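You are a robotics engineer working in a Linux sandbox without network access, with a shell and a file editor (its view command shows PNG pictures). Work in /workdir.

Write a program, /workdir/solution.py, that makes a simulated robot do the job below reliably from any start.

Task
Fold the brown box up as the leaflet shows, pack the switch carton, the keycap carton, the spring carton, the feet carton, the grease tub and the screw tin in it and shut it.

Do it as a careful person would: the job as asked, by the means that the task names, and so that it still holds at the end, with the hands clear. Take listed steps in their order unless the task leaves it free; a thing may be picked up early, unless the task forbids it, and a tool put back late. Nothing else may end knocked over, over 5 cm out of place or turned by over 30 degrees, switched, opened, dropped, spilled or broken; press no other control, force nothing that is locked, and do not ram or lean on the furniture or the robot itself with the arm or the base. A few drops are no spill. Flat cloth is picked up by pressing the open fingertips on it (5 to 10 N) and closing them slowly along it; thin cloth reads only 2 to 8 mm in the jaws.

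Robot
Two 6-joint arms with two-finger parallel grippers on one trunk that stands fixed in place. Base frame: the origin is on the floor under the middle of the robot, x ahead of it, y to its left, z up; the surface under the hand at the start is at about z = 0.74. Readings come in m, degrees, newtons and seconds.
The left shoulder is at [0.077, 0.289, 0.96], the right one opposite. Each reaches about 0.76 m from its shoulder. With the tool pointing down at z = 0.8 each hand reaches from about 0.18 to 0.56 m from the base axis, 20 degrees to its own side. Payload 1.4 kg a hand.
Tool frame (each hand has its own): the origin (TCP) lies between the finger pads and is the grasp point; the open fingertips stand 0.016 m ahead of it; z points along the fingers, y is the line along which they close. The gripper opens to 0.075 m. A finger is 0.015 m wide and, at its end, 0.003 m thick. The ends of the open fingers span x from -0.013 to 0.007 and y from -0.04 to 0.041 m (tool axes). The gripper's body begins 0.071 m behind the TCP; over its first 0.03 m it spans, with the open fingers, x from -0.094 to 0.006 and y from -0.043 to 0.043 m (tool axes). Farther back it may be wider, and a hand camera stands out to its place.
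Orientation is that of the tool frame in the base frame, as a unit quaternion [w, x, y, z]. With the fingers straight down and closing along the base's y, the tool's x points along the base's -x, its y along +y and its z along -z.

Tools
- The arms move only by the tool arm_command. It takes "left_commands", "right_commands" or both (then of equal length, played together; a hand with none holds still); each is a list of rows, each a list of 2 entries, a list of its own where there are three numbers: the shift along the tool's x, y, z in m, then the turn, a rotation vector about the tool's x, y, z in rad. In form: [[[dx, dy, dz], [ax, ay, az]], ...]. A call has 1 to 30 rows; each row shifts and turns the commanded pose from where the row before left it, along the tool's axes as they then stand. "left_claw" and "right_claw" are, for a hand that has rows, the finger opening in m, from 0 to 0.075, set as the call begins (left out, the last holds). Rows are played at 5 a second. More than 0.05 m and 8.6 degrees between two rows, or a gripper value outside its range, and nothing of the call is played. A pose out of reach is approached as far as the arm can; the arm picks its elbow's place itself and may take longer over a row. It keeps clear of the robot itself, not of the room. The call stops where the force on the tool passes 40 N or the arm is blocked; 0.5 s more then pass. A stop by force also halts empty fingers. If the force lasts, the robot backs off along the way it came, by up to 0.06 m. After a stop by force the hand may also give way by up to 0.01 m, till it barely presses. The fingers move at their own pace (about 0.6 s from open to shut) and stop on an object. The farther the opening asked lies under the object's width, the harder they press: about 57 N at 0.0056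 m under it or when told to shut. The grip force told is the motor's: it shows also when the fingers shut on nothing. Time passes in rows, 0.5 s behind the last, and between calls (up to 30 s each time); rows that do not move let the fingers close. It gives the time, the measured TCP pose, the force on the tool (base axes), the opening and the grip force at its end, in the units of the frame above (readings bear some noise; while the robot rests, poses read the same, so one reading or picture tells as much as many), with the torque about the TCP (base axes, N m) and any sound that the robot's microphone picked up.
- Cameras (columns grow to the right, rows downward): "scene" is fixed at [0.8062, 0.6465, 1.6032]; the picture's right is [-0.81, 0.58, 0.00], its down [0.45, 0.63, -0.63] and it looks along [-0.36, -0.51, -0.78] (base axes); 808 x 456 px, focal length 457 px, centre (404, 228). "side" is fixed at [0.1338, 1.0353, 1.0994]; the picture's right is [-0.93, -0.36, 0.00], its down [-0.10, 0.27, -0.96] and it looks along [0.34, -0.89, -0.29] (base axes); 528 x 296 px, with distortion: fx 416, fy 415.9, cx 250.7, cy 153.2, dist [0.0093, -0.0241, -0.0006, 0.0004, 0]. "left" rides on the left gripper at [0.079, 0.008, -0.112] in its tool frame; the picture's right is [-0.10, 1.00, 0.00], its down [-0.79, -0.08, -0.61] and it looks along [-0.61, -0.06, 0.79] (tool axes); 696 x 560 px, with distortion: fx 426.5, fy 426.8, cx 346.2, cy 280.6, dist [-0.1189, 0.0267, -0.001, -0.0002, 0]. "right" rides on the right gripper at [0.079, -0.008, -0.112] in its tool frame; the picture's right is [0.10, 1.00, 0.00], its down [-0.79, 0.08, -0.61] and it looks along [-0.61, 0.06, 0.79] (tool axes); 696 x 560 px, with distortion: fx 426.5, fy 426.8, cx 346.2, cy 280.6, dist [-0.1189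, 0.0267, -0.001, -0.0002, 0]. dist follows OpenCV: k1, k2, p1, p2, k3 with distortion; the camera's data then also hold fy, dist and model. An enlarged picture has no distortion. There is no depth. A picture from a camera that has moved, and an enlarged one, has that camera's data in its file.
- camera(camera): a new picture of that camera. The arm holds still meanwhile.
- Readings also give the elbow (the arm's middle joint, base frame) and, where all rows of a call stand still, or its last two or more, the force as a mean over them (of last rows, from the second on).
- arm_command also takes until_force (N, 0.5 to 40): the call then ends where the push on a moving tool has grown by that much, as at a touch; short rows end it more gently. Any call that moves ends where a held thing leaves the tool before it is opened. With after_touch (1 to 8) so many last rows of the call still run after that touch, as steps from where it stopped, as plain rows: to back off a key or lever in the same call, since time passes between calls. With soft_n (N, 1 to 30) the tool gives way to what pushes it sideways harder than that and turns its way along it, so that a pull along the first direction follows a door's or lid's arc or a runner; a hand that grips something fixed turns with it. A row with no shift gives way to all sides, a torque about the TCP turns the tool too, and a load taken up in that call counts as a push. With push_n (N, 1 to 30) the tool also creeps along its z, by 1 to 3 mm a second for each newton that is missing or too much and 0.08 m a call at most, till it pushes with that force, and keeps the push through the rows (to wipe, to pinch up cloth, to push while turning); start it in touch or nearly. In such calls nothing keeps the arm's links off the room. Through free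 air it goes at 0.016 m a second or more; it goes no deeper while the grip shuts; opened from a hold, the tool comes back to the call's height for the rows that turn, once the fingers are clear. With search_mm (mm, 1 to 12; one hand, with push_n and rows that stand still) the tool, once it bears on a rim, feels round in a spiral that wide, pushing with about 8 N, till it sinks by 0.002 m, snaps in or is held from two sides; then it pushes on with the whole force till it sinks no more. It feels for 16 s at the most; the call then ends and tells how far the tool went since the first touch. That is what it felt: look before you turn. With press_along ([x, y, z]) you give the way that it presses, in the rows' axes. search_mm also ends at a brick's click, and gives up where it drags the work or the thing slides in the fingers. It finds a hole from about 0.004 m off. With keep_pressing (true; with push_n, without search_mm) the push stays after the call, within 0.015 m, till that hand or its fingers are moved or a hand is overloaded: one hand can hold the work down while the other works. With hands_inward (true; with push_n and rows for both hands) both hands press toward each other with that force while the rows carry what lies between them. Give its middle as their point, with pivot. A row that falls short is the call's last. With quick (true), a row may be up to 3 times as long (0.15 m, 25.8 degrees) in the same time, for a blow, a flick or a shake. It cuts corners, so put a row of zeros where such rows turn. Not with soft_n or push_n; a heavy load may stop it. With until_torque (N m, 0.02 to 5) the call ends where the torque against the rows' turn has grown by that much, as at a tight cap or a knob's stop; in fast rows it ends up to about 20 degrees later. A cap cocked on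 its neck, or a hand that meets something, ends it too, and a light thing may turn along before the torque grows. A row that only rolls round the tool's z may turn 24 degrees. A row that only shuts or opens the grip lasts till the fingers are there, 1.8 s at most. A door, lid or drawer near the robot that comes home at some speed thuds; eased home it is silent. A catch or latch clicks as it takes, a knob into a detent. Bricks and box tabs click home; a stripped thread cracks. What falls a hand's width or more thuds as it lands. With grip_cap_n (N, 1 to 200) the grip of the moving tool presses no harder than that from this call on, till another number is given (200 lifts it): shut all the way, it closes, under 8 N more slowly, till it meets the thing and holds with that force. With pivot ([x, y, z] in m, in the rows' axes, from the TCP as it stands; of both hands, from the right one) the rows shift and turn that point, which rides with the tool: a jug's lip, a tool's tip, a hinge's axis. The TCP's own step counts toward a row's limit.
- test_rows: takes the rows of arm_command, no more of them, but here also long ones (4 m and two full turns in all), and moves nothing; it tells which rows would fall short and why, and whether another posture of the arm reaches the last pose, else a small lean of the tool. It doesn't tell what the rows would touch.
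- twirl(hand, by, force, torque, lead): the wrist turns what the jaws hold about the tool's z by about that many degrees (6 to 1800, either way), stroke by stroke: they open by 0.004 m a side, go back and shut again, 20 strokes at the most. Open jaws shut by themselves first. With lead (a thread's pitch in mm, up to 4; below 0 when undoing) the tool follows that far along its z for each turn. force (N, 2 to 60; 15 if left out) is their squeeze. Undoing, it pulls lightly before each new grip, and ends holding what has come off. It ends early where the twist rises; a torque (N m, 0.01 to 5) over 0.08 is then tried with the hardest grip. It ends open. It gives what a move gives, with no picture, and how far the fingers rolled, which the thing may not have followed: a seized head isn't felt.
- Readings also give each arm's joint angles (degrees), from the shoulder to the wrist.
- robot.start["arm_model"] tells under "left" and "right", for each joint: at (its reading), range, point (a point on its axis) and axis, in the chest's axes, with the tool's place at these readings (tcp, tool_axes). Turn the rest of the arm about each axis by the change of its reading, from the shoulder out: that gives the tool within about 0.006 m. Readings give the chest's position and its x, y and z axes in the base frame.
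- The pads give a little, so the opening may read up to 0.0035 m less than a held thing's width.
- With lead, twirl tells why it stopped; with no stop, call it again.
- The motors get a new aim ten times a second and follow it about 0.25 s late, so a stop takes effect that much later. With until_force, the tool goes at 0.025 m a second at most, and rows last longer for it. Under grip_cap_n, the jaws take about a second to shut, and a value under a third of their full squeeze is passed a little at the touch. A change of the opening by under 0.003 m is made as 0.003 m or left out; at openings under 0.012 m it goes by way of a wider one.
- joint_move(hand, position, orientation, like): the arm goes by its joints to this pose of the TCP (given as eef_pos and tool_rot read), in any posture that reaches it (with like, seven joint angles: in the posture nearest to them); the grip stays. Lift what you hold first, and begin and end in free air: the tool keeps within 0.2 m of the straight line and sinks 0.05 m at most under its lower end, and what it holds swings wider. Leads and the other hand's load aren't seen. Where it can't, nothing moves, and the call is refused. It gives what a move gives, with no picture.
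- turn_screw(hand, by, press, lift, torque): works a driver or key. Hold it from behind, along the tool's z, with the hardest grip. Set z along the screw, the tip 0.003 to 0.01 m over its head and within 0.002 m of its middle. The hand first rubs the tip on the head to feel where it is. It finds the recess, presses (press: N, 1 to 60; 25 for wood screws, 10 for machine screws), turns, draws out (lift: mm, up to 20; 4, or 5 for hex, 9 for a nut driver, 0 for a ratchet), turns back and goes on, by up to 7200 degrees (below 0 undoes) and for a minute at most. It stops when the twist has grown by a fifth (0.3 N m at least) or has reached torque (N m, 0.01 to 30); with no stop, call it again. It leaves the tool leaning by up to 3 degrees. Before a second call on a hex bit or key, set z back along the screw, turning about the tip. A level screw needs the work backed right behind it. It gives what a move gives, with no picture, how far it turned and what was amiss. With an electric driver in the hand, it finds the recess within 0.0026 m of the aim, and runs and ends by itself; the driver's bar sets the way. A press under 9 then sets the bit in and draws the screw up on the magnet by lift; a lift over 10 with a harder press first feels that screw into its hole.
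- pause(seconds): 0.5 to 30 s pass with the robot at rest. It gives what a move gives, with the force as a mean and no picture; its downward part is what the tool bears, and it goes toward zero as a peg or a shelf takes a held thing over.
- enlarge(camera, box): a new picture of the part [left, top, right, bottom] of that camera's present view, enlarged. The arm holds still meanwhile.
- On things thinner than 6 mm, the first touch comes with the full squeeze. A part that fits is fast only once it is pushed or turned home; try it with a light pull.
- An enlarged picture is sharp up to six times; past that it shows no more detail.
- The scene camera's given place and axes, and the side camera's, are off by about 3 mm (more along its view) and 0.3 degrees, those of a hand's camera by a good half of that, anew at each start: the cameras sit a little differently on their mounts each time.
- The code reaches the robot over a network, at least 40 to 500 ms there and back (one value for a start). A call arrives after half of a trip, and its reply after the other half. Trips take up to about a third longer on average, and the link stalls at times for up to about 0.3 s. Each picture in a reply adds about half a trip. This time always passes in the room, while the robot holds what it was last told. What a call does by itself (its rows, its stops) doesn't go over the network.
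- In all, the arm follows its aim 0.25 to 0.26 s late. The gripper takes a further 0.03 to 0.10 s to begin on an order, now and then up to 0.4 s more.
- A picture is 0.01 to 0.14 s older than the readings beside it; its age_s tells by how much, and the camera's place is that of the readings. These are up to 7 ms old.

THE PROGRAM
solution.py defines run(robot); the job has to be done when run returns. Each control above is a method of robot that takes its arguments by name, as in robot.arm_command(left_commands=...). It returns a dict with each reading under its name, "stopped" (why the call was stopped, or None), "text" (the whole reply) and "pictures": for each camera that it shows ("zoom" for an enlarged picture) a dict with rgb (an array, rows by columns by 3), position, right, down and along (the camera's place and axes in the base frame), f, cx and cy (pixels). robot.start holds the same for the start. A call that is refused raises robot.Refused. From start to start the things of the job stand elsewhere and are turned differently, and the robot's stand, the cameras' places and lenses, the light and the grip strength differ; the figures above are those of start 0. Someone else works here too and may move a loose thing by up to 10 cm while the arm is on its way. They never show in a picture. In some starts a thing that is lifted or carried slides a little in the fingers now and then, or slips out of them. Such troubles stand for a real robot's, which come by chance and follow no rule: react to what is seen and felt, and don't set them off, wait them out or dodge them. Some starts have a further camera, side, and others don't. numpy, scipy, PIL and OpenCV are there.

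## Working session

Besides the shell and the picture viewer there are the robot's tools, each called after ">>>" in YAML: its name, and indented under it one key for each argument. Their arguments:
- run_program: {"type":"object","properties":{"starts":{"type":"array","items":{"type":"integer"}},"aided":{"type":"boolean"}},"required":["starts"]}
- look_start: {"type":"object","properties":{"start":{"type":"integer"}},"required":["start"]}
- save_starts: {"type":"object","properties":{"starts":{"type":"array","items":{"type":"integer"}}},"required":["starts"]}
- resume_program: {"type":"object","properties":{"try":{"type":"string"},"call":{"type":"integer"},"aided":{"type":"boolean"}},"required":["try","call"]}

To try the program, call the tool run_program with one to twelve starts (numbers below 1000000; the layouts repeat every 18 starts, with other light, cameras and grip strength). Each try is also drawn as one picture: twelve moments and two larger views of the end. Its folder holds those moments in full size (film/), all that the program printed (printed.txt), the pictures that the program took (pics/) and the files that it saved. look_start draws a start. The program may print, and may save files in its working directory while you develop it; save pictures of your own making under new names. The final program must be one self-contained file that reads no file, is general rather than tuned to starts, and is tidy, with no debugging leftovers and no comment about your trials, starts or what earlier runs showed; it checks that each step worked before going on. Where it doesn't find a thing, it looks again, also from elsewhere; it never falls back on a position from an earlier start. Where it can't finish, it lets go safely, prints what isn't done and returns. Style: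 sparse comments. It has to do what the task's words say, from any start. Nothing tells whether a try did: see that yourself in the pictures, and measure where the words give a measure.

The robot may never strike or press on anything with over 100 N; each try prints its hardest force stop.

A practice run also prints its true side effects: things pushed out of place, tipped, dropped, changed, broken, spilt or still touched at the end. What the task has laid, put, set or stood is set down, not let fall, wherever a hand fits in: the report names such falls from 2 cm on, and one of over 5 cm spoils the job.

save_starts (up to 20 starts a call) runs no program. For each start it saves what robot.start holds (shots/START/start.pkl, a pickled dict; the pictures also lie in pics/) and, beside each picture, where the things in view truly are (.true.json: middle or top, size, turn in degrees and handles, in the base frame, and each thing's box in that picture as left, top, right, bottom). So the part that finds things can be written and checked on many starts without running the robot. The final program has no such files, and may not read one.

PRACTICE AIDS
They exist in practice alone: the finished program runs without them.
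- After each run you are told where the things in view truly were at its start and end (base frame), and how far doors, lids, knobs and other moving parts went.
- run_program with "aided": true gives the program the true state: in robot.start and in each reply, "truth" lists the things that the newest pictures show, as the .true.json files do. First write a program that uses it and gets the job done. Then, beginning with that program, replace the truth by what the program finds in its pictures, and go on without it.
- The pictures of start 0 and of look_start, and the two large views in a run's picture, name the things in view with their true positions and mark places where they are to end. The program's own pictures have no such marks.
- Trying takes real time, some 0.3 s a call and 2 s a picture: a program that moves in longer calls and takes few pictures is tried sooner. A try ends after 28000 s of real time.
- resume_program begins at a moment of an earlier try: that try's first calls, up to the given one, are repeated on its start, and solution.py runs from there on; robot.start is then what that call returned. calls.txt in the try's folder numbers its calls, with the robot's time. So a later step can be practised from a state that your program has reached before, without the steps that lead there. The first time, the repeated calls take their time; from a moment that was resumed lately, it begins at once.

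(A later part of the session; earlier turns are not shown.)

```bash
cd /workdir && cat act.py job.py
```

```text
# ---------------------------------------------------------------- the arms

STIFFNESS = np.array([80.0, 80, 80, 10, 10, 10])
OPEN = 0.075
TIP = np.array([0.0, 0.0, 0.0155])


def surface(solids, step=0.009):
    points = []
    for corners in solids:
        for a, b, c in corners[ConvexHull(corners).simplices]:
            n = math.ceil(max(map(np.linalg.norm, (a - b, b - c, c - a))) / step)
            points += [a + (i * (b - a) + j * (c - a)) / n for i in range(n + 1) for j in range(n + 1 - i)]
    points = np.array(points)
    return points[np.unique(np.round(points / step), axis=0, return_index=True)[1]]


CAMERA = block((-0.02, 0.105), (-0.02, 0.02), (-0.14, -0.105))
BODY = surface(hand_solids(0)[:2] + [CAMERA], 0.012)
FINGER = surface(hand_solids(0)[5:], 0.006)
BONE = 0.038


class Trouble(Exception):
    """A step did not work."""


def between(A, B, u):
    turn = Rot.from_rotvec(u * rotvec(A[:3, :3].T @ B[:3, :3])).as_matrix()
    return pose(A[:3, 3] + u * (B[:3, 3] - A[:3, 3]), A[:3, :3] @ turn)


def line(A, B, step=0.03, degrees=7.0):
    """Poses from A (left out) to B, one a row."""
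    angle = math.degrees(np.linalg.norm(rotvec(A[:3, :3].T @ B[:3, :3])))
    n = max(1, math.ceil(np.linalg.norm(B[:3, 3] - A[:3, 3]) / step), math.ceil(angle / degrees))
    return [between(A, B, (i + 1) / n) for i in range(n)]


def shifted(T, by):
    return pose(T[:3, 3] + by, T[:3, :3])


def spine(joints):
    return np.concatenate([np.linspace(a, b, n, endpoint=False) for a, b, n in zip(joints, joints[1:], (2, 10, 2, 10, 3, 2))] + [joints[-1:]])


class Arm:
    """One arm: what it reads, what it was told, and how its true pose differs from both."""

    def __init__(self, name, start):
        self.name = name
        self.chain = Chain(start["arm_model"][name], pose(start["chest position"], np.array(start["chest axes"]).T))
        self.zero = np.zeros(6)
        self.fix = np.eye(4)
        self.claw = OPEN
        self.adrift = False
        self.load = np.zeros((0, 3))
        self.update(start)
        self.mount = inv(self.chain.forward(self.q)) @ View(start["pictures"][name]).told
        self.restart()

    def update(self, reply):
        told = pose(reply[self.name + "_eef_pos"], from_quat(reply[self.name + "_tool_rot"]))
        self.q = self.chain.solve(told, np.radians(reply[self.name + "_joint angles"])[[0, 1, 3, 4, 5, 6]])
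        self.opening = reply[self.name + "_opening"]
        self.force = np.array(reply[self.name + "_contact_force"])

    def restart(self, q=None):
        self.want = (self.q if q is None else q).copy()
        self.lead = np.zeros(6)
        self.push, self.contact = np.zeros(3), TIP
        self.told = self.chain.forward(self.want)

    def true(self, q):
        return self.fix @ self.chain.forward(q + self.zero)

    @property
    def now(self):
        return self.true(self.q)

    @property
    def goal(self):
        return self.true(self.want)

    def joints(self, T):
        return self.chain.guess(inv(self.fix) @ T) - self.zero

    def room(self, q):
        """Degrees left to the nearest joint limit."""
        low, high = self.chain.limits.T
        return math.degrees(min((q - low).min(), (high - q).min(), (q[2] + self.zero[2] - 0.5) / 2))

    def plan(self, path):
        """The joints for each pose of a path, which may also hold joints."""
        out = []
        for T in path:
            if T.ndim == 1:
                out.append(T)
                continue
            q = self.joints(T)
            if self.room(q) < 0.5:
                raise Trouble(f"the {self.name} hand can't reach {np.round(T[:3, 3], 3)}")
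            out.append(self.chain.solve(inv(self.fix) @ T, q + self.zero) - self.zero)
        return out

    def lag(self):
        """How far each joint trails its aim; the shoulder's friction grows with the reach."""
        wrist = apply(self.chain.links(self.want)[3], self.chain.points[3])
        reach = np.linalg.norm((wrist - self.chain.points[0])[:2])
        return np.radians([0.22, np.interp(reach, [0.22, 0.48], [0.35, 1.05]), 0.5, 0.4, 0.38, 0.42])

    def aim(self):
        """The pose to command: the wanted joints, led by their lag and bent by the wanted push."""
        T, J = self.chain.jacobian(self.want + self.zero)
        torque = J.T @ np.r_[self.push, np.cross(T[:3, :3] @ self.contact, self.push)]
        return self.chain.forward(np.clip(self.want + self.lead + torque / STIFFNESS, *(self.chain.limits + [0.01, -0.01]).T))

    def missing(self, way):
        """The push along a way that would make up for how far the touching point trails its goal."""
        T, J = self.chain.jacobian(self.want + self.zero)
        J = way @ (J[:3] + np.cross(J[3:].T, T[:3, :3] @ self.contact).T)
        return way @ (apply(self.goal, self.contact) - apply(self.now, self.contact)) / (J / STIFFNESS @ J)

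    def bow(self):
        """How far the aim lies from the wanted pose."""
        return np.linalg.norm(self.aim()[:3, 3] - self.chain.forward(self.want)[:3, 3])

    def advance(self, q, push):
        lag = self.lag()
        self.lead = np.clip(self.lead + 2 * (q - self.want), -lag, lag)
        self.want, self.push = q, np.array(push, float)
        return self.aim()

    def bones(self, q):
        """The arm's middle line, from its foot to the wrist's motor."""
        chain, links = self.chain, self.chain.links(q + self.zero)
        points = (0, chain.points[0]), (1, chain.points[1]), (2, chain.points[2]), (2, chain.knee), (3, chain.points[3]), \
            (5, apply(chain.tool, chain.wrist)), (3, chain.motor)
        return apply(self.fix, [apply(links[j], point) for j, point in points])

    def solids(self, q):
        ball, joints = block(*[(-0.04, 0.04)] * 3), self.bones(q)
        return [apply(self.true(q), part) for part in hand_solids(self.opening, 0.006) + [CAMERA]] + [
            np.r_[a + ball, b + ball] for a, b in zip(joints[:-1], joints[1:])]

    def cloud(self, q, opening):
        """Points on the fingers and their load, points on the rest of the hand, and points along the arm's bones."""
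        T, joints = self.true(q), self.bones(q)
        fingers = np.r_[FINGER + EY * opening / 2, (FINGER + EY * opening / 2) * [1, -1, 1], self.load]
        return apply(T, fingers), apply(T, BODY), spine(joints)

    def hull(self, poses=None):
        """What the arm takes up now, or at all these poses."""
        postures = [self.q] if poses is None else map(self.joints, poses)
        fingers, body, bones = map(np.concatenate, zip(*[self.cloud(q, self.claw) for q in postures]))
        return [(cKDTree(np.r_[fingers[::4], body]), 0.0), (cKDTree(bones), BONE)]


class Rig:
    """Moves both arms by true poses and takes pictures."""

    def __init__(self, robot):
        self.robot = robot
        self.arms = {name: Arm(name, robot.start) for name in OTHER}
        self.left, self.right = self.arms["left"], self.arms["right"]
        self.fixed = {name: View(picture) for name, picture in robot.start["pictures"].items() if name not in OTHER}
        self.reply, self.clicks = None, 0

    def call(self, control, **arguments):
        reply = getattr(self.robot, control)(**arguments)
        if "left_eef_pos" in reply:
            self.reply = reply
            self.clicks += sum(line.count("click") for line in reply["text"].splitlines() if line.startswith("heard"))
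            for arm in self.arms.values():
                arm.update(reply)
        return reply

    def send(self, aims, claws, **options):
        """Plays commanded poses, a list for each moving arm."""
        rows = {arm: [] for arm in aims}
        for poses in zip(*aims.values()):
            n = max(len(line(arm.told, T, 0.048, 8.3)) for arm, T in zip(aims, poses))
            for arm, T in zip(aims, poses):
                for step in [between(arm.told, T, (i + 1) / n) for i in range(n)]:
                    d = inv(arm.told) @ step
                    rows[arm].append([d[:3, 3].tolist(), rotvec(d[:3, :3]).tolist()])
                    arm.told = step
        for arm, claw in claws.items():
            arm.claw = claw
        for i in range(0, len(next(iter(rows.values()))), 30):
            arguments = {arm.name + "_commands": rows[arm][i:i + 30] for arm in rows}
            if i == 0:
                arguments.update({arm.name + "_claw": float(claw) for arm, claw in claws.items()})
            reply = self.call("arm_command", **arguments, **options)
            if reply["stopped"] or "out of reach" in reply["text"]:
                for arm in rows:
                    arm.restart()
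                    arm.adrift = True
                raise Trouble(f"a move was stopped: {reply['stopped'] or 'out of reach'}")

    def play(self, paths, claws=None, pushes=None, **options):
        """Follows a list of true poses with each arm in paths, a pose a row.

        pushes gives an arm's force on the work: one to ramp to, or one for each row."""
        claws, pushes = claws or {}, pushes or {}
        plans = {arm: arm.plan(path) for arm, path in paths.items()}
        plans.update({arm: [arm.want] for arm in list(claws) + list(pushes) if arm not in plans})
        n = max(map(len, plans.values()))
        for arm, plan in plans.items():
            push = np.array(pushes.get(arm, arm.push), float)
            push = list(np.linspace(arm.push, push, len(plan) + 1)[1:] if push.ndim == 1 else push)
            plans[arm] = list(zip(plan + plan[-1:] * (n - len(plan)), push + push[-1:] * (n - len(push))))
        aims = {arm: [] for arm in plans}
        for i in range(n):
            for arm, plan in plans.items():
                aims[arm].append(arm.advance(*plan[i]))
            # A long call whose aim lies far beyond the touch would count as a blocked arm.
            if i == n - 1 or any(len(aims[arm]) > 1 and arm.bow() > 0.048 for arm in plans):
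                self.send(aims, claws, **options)
                aims, claws = {arm: [] for arm in plans}, {}

    def move(self, arm, *goals, step=0.03, degrees=7.0, claw=None, push=None, **options):
        path = [arm.goal]
        for T in goals:
            path += line(path[-1], T, step, degrees)
        self.play({arm: path[1:]}, {} if claw is None else {arm: claw}, {} if push is None else {arm: push}, **options)

    def press(self, arm, push, rows=2):
        self.play({arm: [arm.goal] * rows}, pushes={arm: push})

    def track(self, arm, T, ways, claw=None):
        """One step against the card's spring; along each of ways (direction, least, most) the push grows by what was missing.

        If the other hand bears down on the work, it pushes back."""
        push = sum(way * np.clip(way @ arm.push + 0.6 * arm.missing(way), least, most) for way, least, most in ways)
        other, pushes = self.arms[OTHER[arm.name]], {arm: push}
        if other.push[2] < -5:
            pushes[other] = np.r_[-0.4 * push[:2], other.push[2]]
        self.play({arm: [T]}, {} if claw is None else {arm: claw}, pushes)

    def grip(self, arm, claw, rows=3, **options):
        self.send({arm: [arm.told] * rows}, {arm: claw}, **options)

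    def settle(self, arm, within=0.0008, tries=4):
        """In free air: works off what the joints' friction has left."""
        for _ in range(tries):
            if np.linalg.norm(apply(arm.now, arm.contact) - apply(arm.goal, arm.contact)) < within:
                break
            miss = arm.want - arm.q
            way = np.sign(miss) * (np.abs(miss) > 0.001)
            held = (arm.lead + miss) * way
            arm.lead = np.where(way == 0, arm.lead, way * np.maximum(held, 0.6 * arm.lag()))
            self.send({arm: [arm.aim()] * 2}, {})

    def swing(self, arm, T):
        """By the joints, through free air; also tells the arm its aim afresh."""
        q = arm.plan([T])[0]
        aim = arm.chain.forward(q)
        self.call("joint_move", hand=arm.name, position=aim[:3, 3].tolist(), orientation=to_quat(aim[:3, :3]),
                  like=np.degrees(np.insert(q, 2, 0)).tolist())
        arm.restart(q)
        arm.adrift = False

    def picture(self, name, around=None, size=None):
        """A new view; of a fixed camera enlarged to size (m) round a point, if given."""
        if name in self.arms:
            arm = self.arms[name]
            view = View(self.call("camera", camera=name)["pictures"][name], arm.now @ arm.mount)
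            view.q = arm.q
            view.hide([apply(arm.now, part) for part in hand_solids(arm.opening, 0.002)])
            other = self.arms[OTHER[name]]
            view.hide(other.solids(other.q))
            return view
        whole = self.fixed[name]
        if around is None:
            view = View(self.call("camera", camera=name)["pictures"][name], whole.T)
        else:
            half = 0.5 * size * whole.f[0] / np.linalg.norm(around - whole.T[:3, 3]) * whole.size / whole.size[1]
            half = np.minimum(half, whole.size / 2 - 1)
            middle = np.clip(whole.pixels(around), half, whole.size - half)
            reply = self.call("enlarge", camera=name, box=[int(v) for v in np.r_[middle - half, middle + half]])
            view = View(reply["pictures"]["zoom"])
            view.T = whole.T @ inv(whole.told) @ view.told
        for arm in self.arms.values():
            view.hide(arm.solids(arm.q))
        return view


# ---------------------------------------------------------------- moving about

FAR = 0.64
PLATFORM = np.array([0.17, 0.0, 0.895])
KEEP, SAG, CREEP = 0.6, 2.0, 5.5
LEVERS = np.array([0.5, 0.5, 0.4, 0.25, 0.25, 0.22])


def leaning(degrees, toward, y):
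    """Tool axes: fingers down but leaning so that they point toward a compass angle; y is the closing line's angle."""
    heading = rot(EZ, toward) @ EX
    return rot(np.cross(heading, EZ), degrees) @ frame(-EZ, rot(EZ, y) @ EX)


def at(point, R, tip=TIP):
    """The tool pose that puts its point tip at a point given in mm."""
    return pose(np.asarray(point, float) / 1000 - R @ tip, R)


def crease(box, name):
    """A crease's frame: x across the flat panel, y along the crease from its middle, z out of the parent's inner face."""
    parent, point, axis, outline = PANELS[name]
    middle = point + axis * ((outline - point) @ axis).mean()
    return box.panels()[parent] @ pose(middle, np.column_stack([np.cross(EZ, axis), -axis, EZ]))


def width(name):
    _, point, axis, outline = PANELS[name]
    return 1000 * ((outline - point) @ np.cross(EZ, axis)).max()


def polar(r, degrees, along=0.0):
    return np.array([r * math.cos(math.radians(degrees)), along, r * math.sin(math.radians(degrees))])


def astride(degrees, lean, flip):
    """Tool axes in a crease's frame, with the fingers flat along a panel folded that far."""
    z, x = -polar(1, degrees), flip * EY
    return np.column_stack([x, np.cross(z, x), z]) @ turn_about(0 * EY, EY, math.radians(lean))[:3, :3]


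def corner(lean, y=0.0):
    """The point of the fingertip that leads when the hand leans."""
< truncated lines 335-340 >
...held - SAG - rest) * (1 - math.exp(-seconds / CREEP)))


def sweep(turn):
    """About how far the hand goes when the joints turn that much."""
    return np.abs(turn * LEVERS).max()


def stride(a, b, step):
    return list(np.linspace(a, b, math.ceil(sweep(b - a) / step + 1e-9) + 1)[1:])


def card_gap(box, points, names):
    least, frames = 1.0, box.panels()
    for name in names:
        outline = PANELS[name][3]
        p = apply(inv(frames[name]), points)
        edge = np.roll(outline, -1, 0) - outline
        normal = np.c_[edge[:, 1], -edge[:, 0]] / np.linalg.norm(edge, axis=1)[:, None]
        beside = (p[:, :2] @ normal.T - (outline[:, :2] * normal).sum(1)).max(1)
        least = min(least, np.hypot(np.maximum(beside, 0), p[:, 2]).min() - CARD / 2)
    return least


class Worker:
    """Knows where the box is and keeps the arms clear of it, of the room and of each other."""

    def __init__(self, robot):
        self.rig = Rig(robot)
        self.left, self.right = self.rig.left, self.rig.right
        self.box = None
        self.stock = 0.04
        self.loose, self.packed = {}, {}
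        self.weight = None
        self.locked = set()
        self.chance = np.random.default_rng(0)

    def other(self, arm):
        return self.rig.arms[OTHER[arm.name]]

    def gap(self, arm, q, opening, box=None, touched=(), other=None):
        """The least room round an arm, in m; the fingers may meet what touched names."""
        box = box or self.box
        fingers, body, bones = arm.cloud(q, opening)
        hand = np.r_[fingers, body]
        other = self.other(arm).hull() if other is None else other
        gaps = [body[:, 2].min() - TABLE, fingers[:, 2].min() - TABLE + (0.014 if "table" in touched else 0),
                bones[:, 2].min() - BONE - TABLE, (hand - PLATFORM)[:, [0, 2]].max(1).min(),
                np.maximum(FAR + 0.45 * (hand[:, 2] - TABLE) - hand[:, 0], -0.08 - hand[:, 1]).min(),
                np.maximum(hand[:, 1] + 0.02, hand[:, 2] - TABLE - self.stock).min() if "board" not in touched else 1.0,
                card_gap(box, body, NAMES), card_gap(box, bones, NAMES) - BONE,
                card_gap(box, fingers, [name for name in NAMES if name not in touched]),
                cKDTree(bones[:12]).query(body)[0].min() - BONE - 0.008]
        for tree, radius in other:
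            gaps += [tree.query(hand[::4])[0].min() - radius - 0.016, tree.query(bones)[0].min() - radius - BONE - 0.02]
        gaps += [thing.gap(points) for things, points in ((self.loose, hand), (self.packed, apply(inv(box.frame), hand)))
                 for name, thing in things.items() if name not in touched]
        self.why = int(np.argmin(gaps))
        return min(gaps)

    def choose(self, options, touched, what, avoid=None):
        """The best of options (cost, arm, way, [(pose, opening, box), ...]) that is within reach and clear.

        avoid stands in for the other arm's present hull."""
        ranked = []
        for cost, arm, way, keys in options:
            room = 15.0
            for T, _, _ in keys:
                room = min(room, arm.room(arm.joints(T)))
                if room < 3:
                    break
            else:
                ranked.append((cost - 0.5 * room, len(ranked), arm, way, keys))
        best = (np.inf, None, None)
        hulls = {arm: self.other(arm).hull() if avoid is None else avoid for arm in (self.left, self.right)}
        for cost, _, arm, way, keys in sorted(ranked):
            if cost >= best[0]:
                break
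            gap = 0.012
            for T, opening, box in keys:
                gap = min(gap, self.gap(arm, arm.joints(T), opening, box, touched, hulls[arm]))
                if gap < 0.003:
                    break
            else:
                best = min(best, (cost + 1500 * (0.012 - gap), arm, way), key=lambda b: b[0])
        if best[1] is None:
            raise Trouble(f"no hand gets at {what}")
        log('choose', what, best[1].name, str(best[2])[:40], round(best[0], 1), 'of', len(ranked))
        return best[1:]

    def route(self, arm, goal, opening):
        """Postures that lead to a goal, keeping more room the farther they are from both ends."""
        other = self.other(arm).hull()
        ends = [(q, self.gap(arm, q, opening, other=other)) for q in (arm.want, goal)]
        room = min(3, arm.room(arm.want), arm.room(goal)) - 0.1

        def clear(q):
            needed = min([0.025] + [gap - 0.002 + 0.12 * sweep(q - end) for end, gap in ends])
            return arm.room(q) > room and self.gap(arm, q, opening, other=other) >= needed

        def grow(tree, q):
            way = min(tree, key=lambda way: np.linalg.norm((way[-1] - q) * LEVERS))
            steps = list(itertools.takewhile(clear, stride(way[-1], q, 0.016)))
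            tree += [way + [step] for step in steps[::-3]]
            return way + steps[-1:]

        trees, home = [[[arm.want]], [[goal]]], arm.joints(self.home(arm))
        for n in range(500):
            via = self.chance.dirichlet([0.5] * 3) @ [arm.want, goal, home] + self.chance.normal(size=6) * 0.12 / LEVERS ** 0.7
            ways = [grow(trees[n % 2], via if n else goal)]
            ways.append(grow(trees[1 - n % 2], ways[0][-1]))
            if np.allclose(ways[0][-1], ways[1][-1]):
                corners = ways[n % 2] + ways[1 - n % 2][-2::-1]
                break
        else:
            raise Trouble(f"the {arm.name} hand has no free way")
        path = [corners.pop(0)]
        while corners:
            last = next(i for i in range(len(corners))[::-1] if i == 0 or all(map(clear, stride(path[-1], corners[i], 0.016))))
            path += stride(path[-1], corners[last], 0.028) + [corners[last]]
            del corners[:last + 1]
        return path[1:]

    def travel(self, arm, T, claw=None):
        """Through free air to a pose."""
        if arm.adrift:
            self.rig.swing(arm, arm.now)
        path = self.route(arm, arm.plan([T])[0], max(arm.claw, claw or 0))
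        self.rig.play({arm: path}, {} if claw is None else {arm: claw})

    def withdraw(self, arm, by=0.045):
        """Draws the hand back along its fingers, as far as the arm can."""
        path = line(arm.goal, arm.goal @ pose(-by * EZ), 0.012)
        path = list(itertools.takewhile(lambda T: arm.room(arm.joints(T)) > 1, path))
        if path:
            self.rig.play({arm: path})

    def home(self, arm):
        return pose([0.27, 0.42, 0.96] if arm is self.left else [0.30, -0.22, 0.95], leaning(0, 0, 90))

    def pause(self, seconds):
        self.rig.call("pause", seconds=seconds)

    # ------------------------------------------------------------ looking

    def survey(self):
        """Finds the blank, and by it how far the arms and cameras truly are from where they read."""
        rig = self.rig
        for arm in (self.right, self.left):
            rig.swing(arm, self.home(arm))
        scene = rig.picture("scene")
        self.box = seek_box(scene, Box(x=0.45, y=0.2))
        self.box = fit([scene], self.box, dict(x=0.01, y=0.01, yaw=2), [None], (4, 3, 2, 2))[0]
        centre = pose([self.box["x"], self.box["y"], TABLE])
        stations = {
            self.left: [((-30, 130, 130), 0, 0, 0), ((-60, -10, 70), 0, 0, 10), ((-90, -20, 70), 35, 200, 20),
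                        ((-50, -60, 130), 10, 0, 90), ((-20, 30, 90), 35, -80, 45), ((-30, 30, 80), 45, 0, 90),
                        ((-40, 40, 110), 10, 0, 160), ((-30, 90, 90), 0, 0, 90)],
            self.right: [((-80, -200, 130), 0, 0, 140), ((-50, -150, 120), 10, 60, 130), ((-30, -90, 80), 20, 60, 180),
                         ((-20, -30, 100), 40, 60, 150), ((-40, -60, 80), 35, 60, 70), ((-60, -120, 110), 30, 60, 220)]}
        views = {}
        for arm, places in stations.items():
            views[arm] = []
            for point, *angles in places:
                T = centre @ at(point, leaning(*angles))
                if arm.room(arm.joints(T)) > 3 and self.gap(arm, arm.joints(T), OPEN) > 0.035:
                    self.travel(arm, T, OPEN)
                    views[arm].append(rig.picture(arm.name))
            self.travel(arm, self.home(arm))
            arm.mount = fit_mount(views[arm], arm.mount, arm.opening)
            for view in list(views[arm]):
                view.T = arm.true(view.q) @ arm.mount
                seek_camera(view, self.box)
                report = fit([view], self.box, {}, [(0.015, 3, view.T[:3, 3] + 0.15 * view.T[:3, 2])], (12, 8, 5, 3, 2, 2))[1]
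                log(arm.name, 'view', round(share(report), 2), report[0, 1].sum())
                if share(report) < 0.6 or report[0, 1].sum() < 40:
                    views[arm].remove(view)
        self.calibrate(views)

    def calibrate(self, views):
        """Finds the joints' zero errors and the blank's place that together explain the hand cameras' views."""
        box, B = self.box, self.box.frame
        spread = np.radians([1, 1.5, 2, 3, 2, 3])
        points = apply(inv(B), edge_points(box)[0] + EZ * CARD / 2)
        seen = {view: seen_edges(view, box, view.T) for arm in views for view in views[arm]}

        def placed(x):
            return box.but(x=box["x"] + 0.005 * x[0], y=box["y"] + 0.005 * x[1], yaw=box["yaw"] + 0.4 * x[2])

        def misses(x):
            out, moved = [x], apply(placed(x).frame, points)
            for arm, zero in zip(views, x[3:].reshape(2, 6) * spread):
                for view in views[arm]:
                    index, _, uv, normal = seen[view]
                    miss = ((view.pixels(moved[index], arm.chain.forward(view.q + zero) @ arm.mount) - uv) * normal).sum(1)
                    out.append(miss * 1.5 / math.sqrt(len(miss)) * (1 + np.mean(miss ** 2) / 16) ** -0.3)
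            return np.concatenate(out)

        result = least_squares(misses, np.zeros(15))
        log('calibration', result.x, 'px', np.array([np.linalg.norm(m) / 1.5 for m in np.split(result.fun[15:], np.cumsum([len(s[0]) for s in seen.values()])[:-1])]))
        self.box = placed(result.x)
        for arm, zero in zip(views, result.x[3:].reshape(2, 6) * spread):
            arm.zero = zero
        view = self.overview()
        view.T = self.box.frame @ inv(B) @ view.T
        report = fit([view], self.box, {}, [(0.004, 0.3, self.box.frame[:3, 3])])[1]
        self.rig.fixed["scene"].T = view.T @ inv(view.told) @ self.rig.fixed["scene"].told
        log('scene', share(report))

    def overview(self):
        corners = np.concatenate([apply(T, PANELS[name][3]) for name, T in self.box.panels().items()])
        middle = (corners.min(0) + corners.max(0)) / 2
        return self.rig.picture("scene", middle, 1.7 * np.linalg.norm(corners - middle, axis=1).max())

    def look(self, arm=None, **spreads):
        """Finds the box and its creases anew, given how unsure they are; corrects the arm's idea of its pose, too."""
        free = {name: 2 for name in NAMES[1:] if self.box[name] and name not in self.locked}
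        free.update(x=0.006, y=0.006, yaw=2.0, **spreads)
        place = {key: free[key] for key in PLACE if key in free}
        sure = [name for name in NAMES if all(free.get(crease, 0) < 8 for crease in lineage(name))]
        views, loose = [self.overview()], [None]
        box, report = fit(views, self.box, place, loose, (20, 12, 8, 5, 3, 2), sure)
        if share(report, sure) < 0.55:
            other, found = fit(views, seek_box(views[0], self.box, 0.11, 30), place, loose, (8, 5, 3, 2), sure)
            if share(found, sure) > 0.55 and tally(found, sure)[0] > max(40, 1.2 * tally(report, sure)[0]):
                box = other
            elif share(report, sure) < 0.4:
                box = self.box
        if arm:
            arm.fix = np.eye(4)
            views.append(self.rig.picture(arm.name))
            loose.append((0.002, 0.5, arm.now[:3, 3]))
        starts = [view.T for view in views]
        self.box, report = fit_folds(views, box, free, loose)
        astray = {name: 10 for name in NAMES if free.get(name, 8) < 8
                  and tally(report, offspring(name))[1] > 12 and share(report, offspring(name)) < 0.35}
        if astray:
            log('astray', astray)
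            for view, T in zip(views, starts):
                view.T = T
            self.box, report = fit_folds(views, box, dict(free, **astray), loose)
        if arm:
            arm.fix = views[1].T @ inv(starts[1])
        check(self, views, report, spreads, arm)
        if tally(report)[1] > 30 and share(report) < 0.35:
            self.box = box
            raise Trouble("the box doesn't look as expected")
        return report

    def weigh(self, arm, spots, force, avoid=None):
        """Holds the box down by pressing shut fingers on it at one of the spots (panel, x, y in mm), clear of avoid."""
        def tool(way, lift=0.0):
            (_, x, y), *angles = way
            return self.box.frame @ at((x, y, 1.5 + lift), leaning(*angles))

        touched = [spot[0] for spot in spots] + ["table"]
        if self.weight is arm:
            if self.gap(arm, arm.q, 0, touched=touched, other=avoid) > 0.005:
                return
            self.unweigh()
        away = apply(self.box.frame, np.r_[spots[0][1:], 0] / 1000) - arm.chain.points[0]
        heading = round(math.degrees(math.atan2(away[1], away[0])) - self.box["yaw"])
        ways = itertools.product(spots, (0, 15, 25, 35, 45), heading + np.array([0, -30, 30, -60, 60]), heading + np.arange(-180, 180, 45))
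        options = [(2 * spots.index(way[0]) + 0.1 * abs(way[1] - 25), arm, way, [(tool(way, lift), 0, self.box) for lift in (0, 40)])
                   for way in ways]
        way = self.choose(options, touched, "a place to hold the box down", avoid)[1]
        arm.contact = TIP
        self.travel(arm, tool(way, 40), 0.0)
        self.rig.move(arm, tool(way, 8), tool(way), step=0.008)
        self.rig.press(arm, -force * EZ, 4)
        self.weight = arm

    def unweigh(self):
        arm, self.weight = self.weight, None
        if arm:
            self.rig.press(arm, 0 * EZ, 4)
            self.rig.move(arm, shifted(arm.goal, 0.04 * EZ), step=0.015)

    def rest(self, arm):
        """Takes an arm out of the way, to where it hides least of the box from the scene camera."""
        if self.weight is arm:
            self.unweigh()
        scene, s = self.rig.fixed["scene"], 1 if arm is self.left else -1
        uv = scene.pixels(edge_points(self.box)[0])

        def cost(option):
            scene.hidden[:] = 0
            scene.hide(arm.solids(arm.joints(option[1])))
            return option[0] - scene.shows(uv).mean()

        places = [(0.0, self.home(arm)), (0.02, pose([0.06, s * 0.53, 0.96], leaning(0, 0, 90 + 90 * s))),
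                  (0.2, pose([0.22, s * 0.16, 0.99], leaning(0, 0, 90 - 40 * s)))]
        places = [place for place in places if self.gap(arm, arm.joints(place[1]), arm.claw) > 0.03] or places
        self.travel(arm, min(places, key=cost)[1])
```

```bash
cd /workdir && sed -n 1,260p fold.py
```

```text
# ---------------------------------------------------------------- folding

WALLED = {"near": 90, "far": 90, "front": 90, "rim": 82, "inner": 98, "near front ear": 90, "far front ear": 90}
PACKING = dict(x=0.42, y=0.105, yaw=12.0)
STATIONS = {"near wing": PACKING, "far wing": dict(x=0.375, y=0.125, yaw=50.0)}


def blend(a, b, u):
    return a.but({key: a[key] + u * (b[key] - a[key]) for key in a})


def tipped(box, degrees):
    """The box tipped about its back crease so that its front rises, or for less than 0 about its front crease."""
    rise = 0.0815 * math.sin(math.radians(abs(degrees)))
    return box.but(roll=-degrees, z=rise, back=box["back"] + max(degrees, 0))


def bent(box, name, by):
    """The box with a panel turned further; creases in a row share the turn."""
    names = lineage(name)[:-1] if name in ("inner", "tuck") else [name]
    return box.but({name: box[name] + by / len(names) for name in names})


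def face(box, name, r, off=0.0):
    """The point of a panel's outer face r (mm) from the middle of its crease, or off (mm) outside it."""
    return apply(crease(box, name), (polar(r, box[name]) + polar(1.5 + off, box[name] - 90)) / 1000)


class Grasp:
    """A hand's hold on a panel by its faces: r from the crease, along it, slanting toward its end."""

    def __init__(self, name, r, along, slant, flip, inset=0.0):
        self.name, self.r, self.along, self.slant, self.flip, self.inset = name, r, along, slant, flip, inset

    def like(self, box, T, inset):
        """This hold with the hand turned as at pose T."""
        grasps = [Grasp(self.name, self.r, self.along, slant, flip, inset) for slant in range(-30, 31, 5) for flip in (1, -1)]
        return max(grasps, key=lambda grasp: np.trace(grasp.tool(box)[:3, :3].T @ T[:3, :3]))

    def __repr__(self):
        return str((self.r, self.along, self.slant, self.flip))

    def tool(self, box, back=0.0, aside=0.0):
        degrees = box[self.name]
        return crease(box, self.name) @ at(polar(self.r, degrees, self.along) + polar(aside - self.inset, degrees - 90),
                                           astride(degrees, self.flip * self.slant, self.flip), TIP + EZ * back / 1000)


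class Folder(Worker):
    def hook(self, name):
        """One fingertip holds the card down by the crease while the other lifts the panel by its edge."""
        rig, rest = self.rig, max(self.box[name], 0.0)
        inside, flat = 7.0, rest < 7
        span = polar(width(name), rest)[0] + inside
        wide = span + 6
        level = 90 - math.degrees((3.2 if flat else 1.0) / wide)

        def tool(way, opening, degrees, lift=0.0):
            along, lean, flip = way[:3]
            return crease(self.box, name) @ at((-inside, along, 1.5 + lift), astride(degrees, lean, flip), corner(lean, -flip * opening / 2))

        clear = polar(width(name), rest)[2] + 25
        options = [(0.2 * abs(way[1]) + 0.02 * abs(way[0]) - 0.4 * way[3], arm, way,
                    [(tool(way, wide, level, clear), wide / 1000, self.box), (tool(way, wide, level), wide / 1000, self.box),
                     (tool(way, wide + 10, 90 + way[3]), (wide + 10) / 1000, self.box.but({name: rest + way[3]}))])
                   for arm in (self.left, self.right)
                   for way in itertools.product((0, -25, 25, -50, 50), (0, 10, -10, 20, -20, 30), (1, -1),
                                                (22,) if flat else (55, 48, 42, 35, 28, 22))]
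        arm, way = self.choose(options, (name, PANELS[name][0], "table"), f"the {name} panel's edge")
        arm.contact = corner(way[1], -way[2] * wide / 2)
        self.travel(arm, tool(way, wide, level, clear), wide / 1000)
        self.look(arm, **{name: 3})
        rig.move(arm, tool(way, wide, level, 7), step=0.015)
        rig.settle(arm)
        rig.move(arm, tool(way, wide, level), step=0.003)
        rig.press(arm, -16 * EZ, 4)
        if flat:
            fingers = (inv(crease(self.box, name)) @ arm.now)[:3, 2]
            level = math.degrees(math.atan2(-fingers[2], -fingers[0])) - 0.1
            rig.move(arm, tool(way, wide, level))
        tilt(self, arm, name)
        rig.play({arm: [tool(way, span, level)] * 7}, {arm: 0.0}, grip_cap_n=5 if flat else 6)
        shut = 1000 * arm.opening
        arm.contact = corner(way[1], -way[2] * shut / 2)
        if flat or rest > 20:
            rig.grip(arm, (shut - (1.5 if flat else 3)) / 1000, 2, grip_cap_n=200)
        tilt(self, arm, name)
        for turn in (13, way[3]) if flat else way[3:]:
            rig.move(arm, tool(way, shut, 90 + turn), degrees=2.5, push=-13 * EZ)
            if not self.grips(arm):
                break
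            self.pause(9)
            tilt(self, arm, name)
            if self.grips(arm):
                self.box[name] = settled(self.box[name], rest + 1.15 * turn, 9)
        loose = min(shut + 16, 1000 * OPEN)
        rig.play({arm: [tool(way, loose, 90 + turn)] * 3}, {arm: loose / 1000}, grip_cap_n=200)
        rig.press(arm, 0 * EZ, 4)
        rig.move(arm, tool(way, loose, 90 + turn, 10), tool(way, loose, 90 + turn / 3, polar(width(name), self.box[name])[2] + 25), step=0.015)
        self.look(arm, **{name: 6})

    def grips(self, arm):
        return arm.opening > 0.001 and self.rig.reply[arm.name + "_grasp_force"] > 0.8

    def pinch(self, grasps, plans, aheads=(0,), arms=None, spots=None, avoid=None, also=()):
        """Takes a panel by its faces, so that one of the plans (cost, states of the box) can follow.

        grasps holds (cost, grasp); the hand may come at a low panel steeper, by one of aheads (degrees).
        With spots, the other hand first holds the box down at one of them."""
        rig, name = self.rig, grasps[0][1].name

        def onset(grasp, ahead, back):
            turned, sine = self.box.but({name: self.box[name] + ahead}), math.sin(math.radians(ahead))
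            if abs(grasp.slant) > 50:
                return shifted(grasp.tool(turned, back), -self.box.panels()[name][:3, 2] * grasp.r * sine / 1000), 0.024 + 0.0004 * ahead
            return grasp.tool(turned, back, 0.5 * (grasp.r + width(name)) * sine), 0.024 + 0.0004 * ahead

        options = [(cost + more + 0.25 * ahead, arm, (grasp, ahead, plan),
                    [onset(grasp, ahead, back) + (self.box,) for back in (40, 0)] + [(grasp.tool(box), CARD, box) for box in plan])
                   for arm in arms or (self.left, self.right) for cost, grasp in grasps for more, plan in plans for ahead in aheads]
        arm, (grasp, ahead, plan) = self.choose(options, (name,) + also, f"the {name} panel", [] if spots else avoid)
        if spots:
            poses = [onset(grasp, ahead, back)[0] for back in (40, 0)] + [grasp.tool(box, back) for box in plan for back in (0, 45)]
            self.weigh(self.other(arm), spots, 9, arm.hull(poses) + arm.hull())
        arm.contact = TIP
        self.travel(arm, *onset(grasp, ahead, 40))
        self.look(arm, **{name: 3})
        rig.move(arm, onset(grasp, ahead, 0)[0], step=0.012)
        self.box = bent(self.box, name, ahead)
        shut = grasp.tool(self.box)
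        rig.play({arm: line(arm.goal, shut, 0.008) + [shut] * 3}, {arm: 0.0}, grip_cap_n=200)
        state(self, arm)
        if not self.grips(arm):
            raise Trouble(f"the {name} panel was missed")
        return arm, grasp, plan

    def steer(self, holds, box, pushes=None, step=0.01, degrees=4.0):
        """Brings the box to a new state by the pinched panels; holds gives each arm's grasp."""
        n = 2
        for grasp in holds.values():
            ends = [grasp.tool(blend(self.box, box, u)) for u in np.linspace(0, 1, 5)]
            n = max(n, math.ceil(sum(len(line(A, B, step / 10, degrees / 10)) for A, B in zip(ends[:-1], ends[1:])) / 10))
        states = [blend(self.box, box, (i + 1) / n) for i in range(n)]
        self.rig.play({arm: list(map(grasp.tool, states)) for arm, grasp in holds.items()}, {}, pushes)
        self.box = Box(box)

    def release(self, arm, grasp):
        self.rig.press(arm, 0 * EZ, 2)
        self.rig.grip(arm, 0.026 + 0.002 * grasp.inset)
        self.withdraw(arm)

    def side(self, name, place):
        """Raises a side wall; once it is held, the blank is also drawn to its place."""
        for _ in range(10):
            rest = self.box[name]
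            if rest > 87.5:
                return
            if rest > 28:
                grasps = [(0.2 * abs(slant) + 0.02 * abs(along), Grasp(name, 31, along, slant, flip))
                          for along in (0, -40, 40) for slant in (0, 10, -10, 20, -20, 30, -30) for flip in (1, -1)]
                upright = self.box.but({name: 90})
                plans = [(0.5 * (135 - to), [upright, upright.but(place), upright.but(place, **{name: to})]) for to in (135, 130, 125)]
                try:
                    arm, grasp, plan = self.pinch(grasps, plans, (5, 15, 25, 32) if rest < 70 else (0,))
                except Trouble as e:
                    log(e)
                else:
                    self.steer({arm: grasp}, plan[0], {arm: -4 * EZ})
                    if place:
                        self.rig.press(arm, 0 * EZ)
                        self.steer({arm: grasp}, plan[1], step=0.006, degrees=2)
                        self.look()
                    self.crimp(arm, grasp, plan[2][name], 154)
                    self.look(arm, **{name: 6})
                    continue
            self.hook(name)
        raise Trouble(f"the {name} side won't stay up")

    def carry(self, place, names=("near", "far"), arms=None):
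        """Draws the box to a place by one of its walls."""
        for name in names:
            grasps = [(0.1 * abs(slant) + 0.05 * abs(along), Grasp(name, 33, along, slant, flip))
                      for along in (0, -30, 30) for slant in (0, 15, -15, 30, -30) for flip in (1, -1)]
            try:
                arm, grasp, _ = self.pinch(grasps, [(0, [blend(self.box, self.box.but(place), u) for u in (0.5, 1)])], arms=arms)
                break
            except Trouble:
                if name == names[-1]:
                    raise
        self.steer({arm: grasp}, self.box.but(place), step=0.006, degrees=2)
        self.release(arm, grasp)
        self.look(arm)

    def ear(self, name):
        """Bends an ear well past square, so that it springs back to square."""
        side = PANELS[name][0]
        up = np.sign(crease(self.box, name)[2, 1])
        grasps = [(0.2 * abs(lean), Grasp(name, r, 8 * up, -up * (90 + lean), flip))
                  for r in (38, 33) for lean in (0, 10, -10, -20, -30) for flip in (1, -1)]
        plans = [(1.5 * (152 - to), [self.box.but({name: a}) for a in (30, 60, 90, 120, to)]) for to in (152, 148, 144, 140)]
        across = 1 if side == "near" else -1
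        spots = [("inner", across * x, -172) for x in (75, 40, 0)]
        arm, grasp, plan = self.pinch(grasps, plans, arms=[self.left], spots=spots)
        rest, to = self.box[name], plan[-1][name]
        self.steer({arm: grasp}, self.box.but({name: to}), degrees=3)
        snap(self, 'to'); state(self, arm)
        self.pause(18)
        self.steer({arm: grasp}, self.box.but({name: settled(rest, to, 99)}), degrees=6)
        self.release(arm, grasp)
        self.look(arm, **{name: 8, side: 3})

    def ears(self):
        for side, ends in (("near", ("front", "back")), ("far", ("front", "back"))):
            self.rest(self.left)
            for end in ends:
                self.ear(f"{side} {end} ear")
        self.rest(self.right)

    def wall_grasps(self, name):
        return [(0.1 * abs(slant) + 0.05 * abs(along), Grasp(name, 33, along, slant, flip))
                for along in (0, -30, 30) for slant in (0, 15, -15, 30, -30) for flip in (1, -1)]

    def front(self):
        """One hand tips the box so that the other can take the flat front by its faces and raise it."""
        rig, left, right, flat = self.rig, self.left, self.right, self.box
        back = np.sign(crease(flat, "near")[:3, 1] @ flat.frame[:3, 1])
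        grasps = [(0.2 * (20 - slant), Grasp("near", 33, 40 * back, -slant * back, flip)) for slant in (20, 10, 0) for flip in (1, -1)]
        _, side, (raised, _) = self.pinch(grasps, [(0, [tipped(flat, 14), flat.but(PACKING)])], arms=[left])
        self.steer({left: side}, raised, {left: 1.0 * EZ}, degrees=2)
        self.look(roll=3, pitch=2, z=0.004, front=2, back=3)
        flat = flat.but({key: self.box[key] for key in ("x", "y", "yaw")})
        grasps = [(0.1 * abs(slant) + 0.05 * abs(along), Grasp("inner", 30, along, slant, flip))
                  for along in (0, -20, 20, -40, 40) for slant in (0, 15, -15, 30, -30) for flip in (1, -1)]
        plans = [(-1.0 * less, [flat.but(front=40, rim=3, inner=7), flat.but(front=90, inner=less)]) for less in (0, -6, -12, -18)]
        _, grasp, (half, up) = self.pinch(grasps, plans, (20, 27, 34), [right])
        snap(self, 'pinched', size=0.4)
        right.contact = TIP + 0.037 * EZ
        self.steer({left: side, right: grasp}, half, {left: -12 * EZ, right: 3 * half.panels()["front"][:3, 2]})
        snap(self, 'half', size=0.4); state(self, left); state(self, right)
        for u in np.minimum(np.arange(1, 33) / 18, 1):
            box = blend(half, up, u)
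            rig.track(right, grasp.tool(box), [(box.panels()["front"][:3, 2], 0, 7)])
            if u in (0.5,): snap(self, 'on', size=0.4); state(self, left); state(self, right)
        self.box = up
        snap(self, 'held', size=0.4); state(self, left); state(self, right)
        self.steer({right: grasp}, up.but(front=settled(0, 90, 99)), {right: 0 * EZ, left: -12 * EZ})
        right.contact = TIP
        self.release(right, grasp)
        self.rest(right)
        rig.press(left, 0 * EZ, 4)
        self.steer({left: side}, self.box.but(PACKING), step=0.006, degrees=2)
        self.release(left, side)
        self.rest(left)
        self.look(front=8, rim=3, inner=8)

    def roll(self):
        """A finger rolls the inner wall over the ears, with the other finger behind the front wall."""
        rig, arm = self.rig, self.right
```

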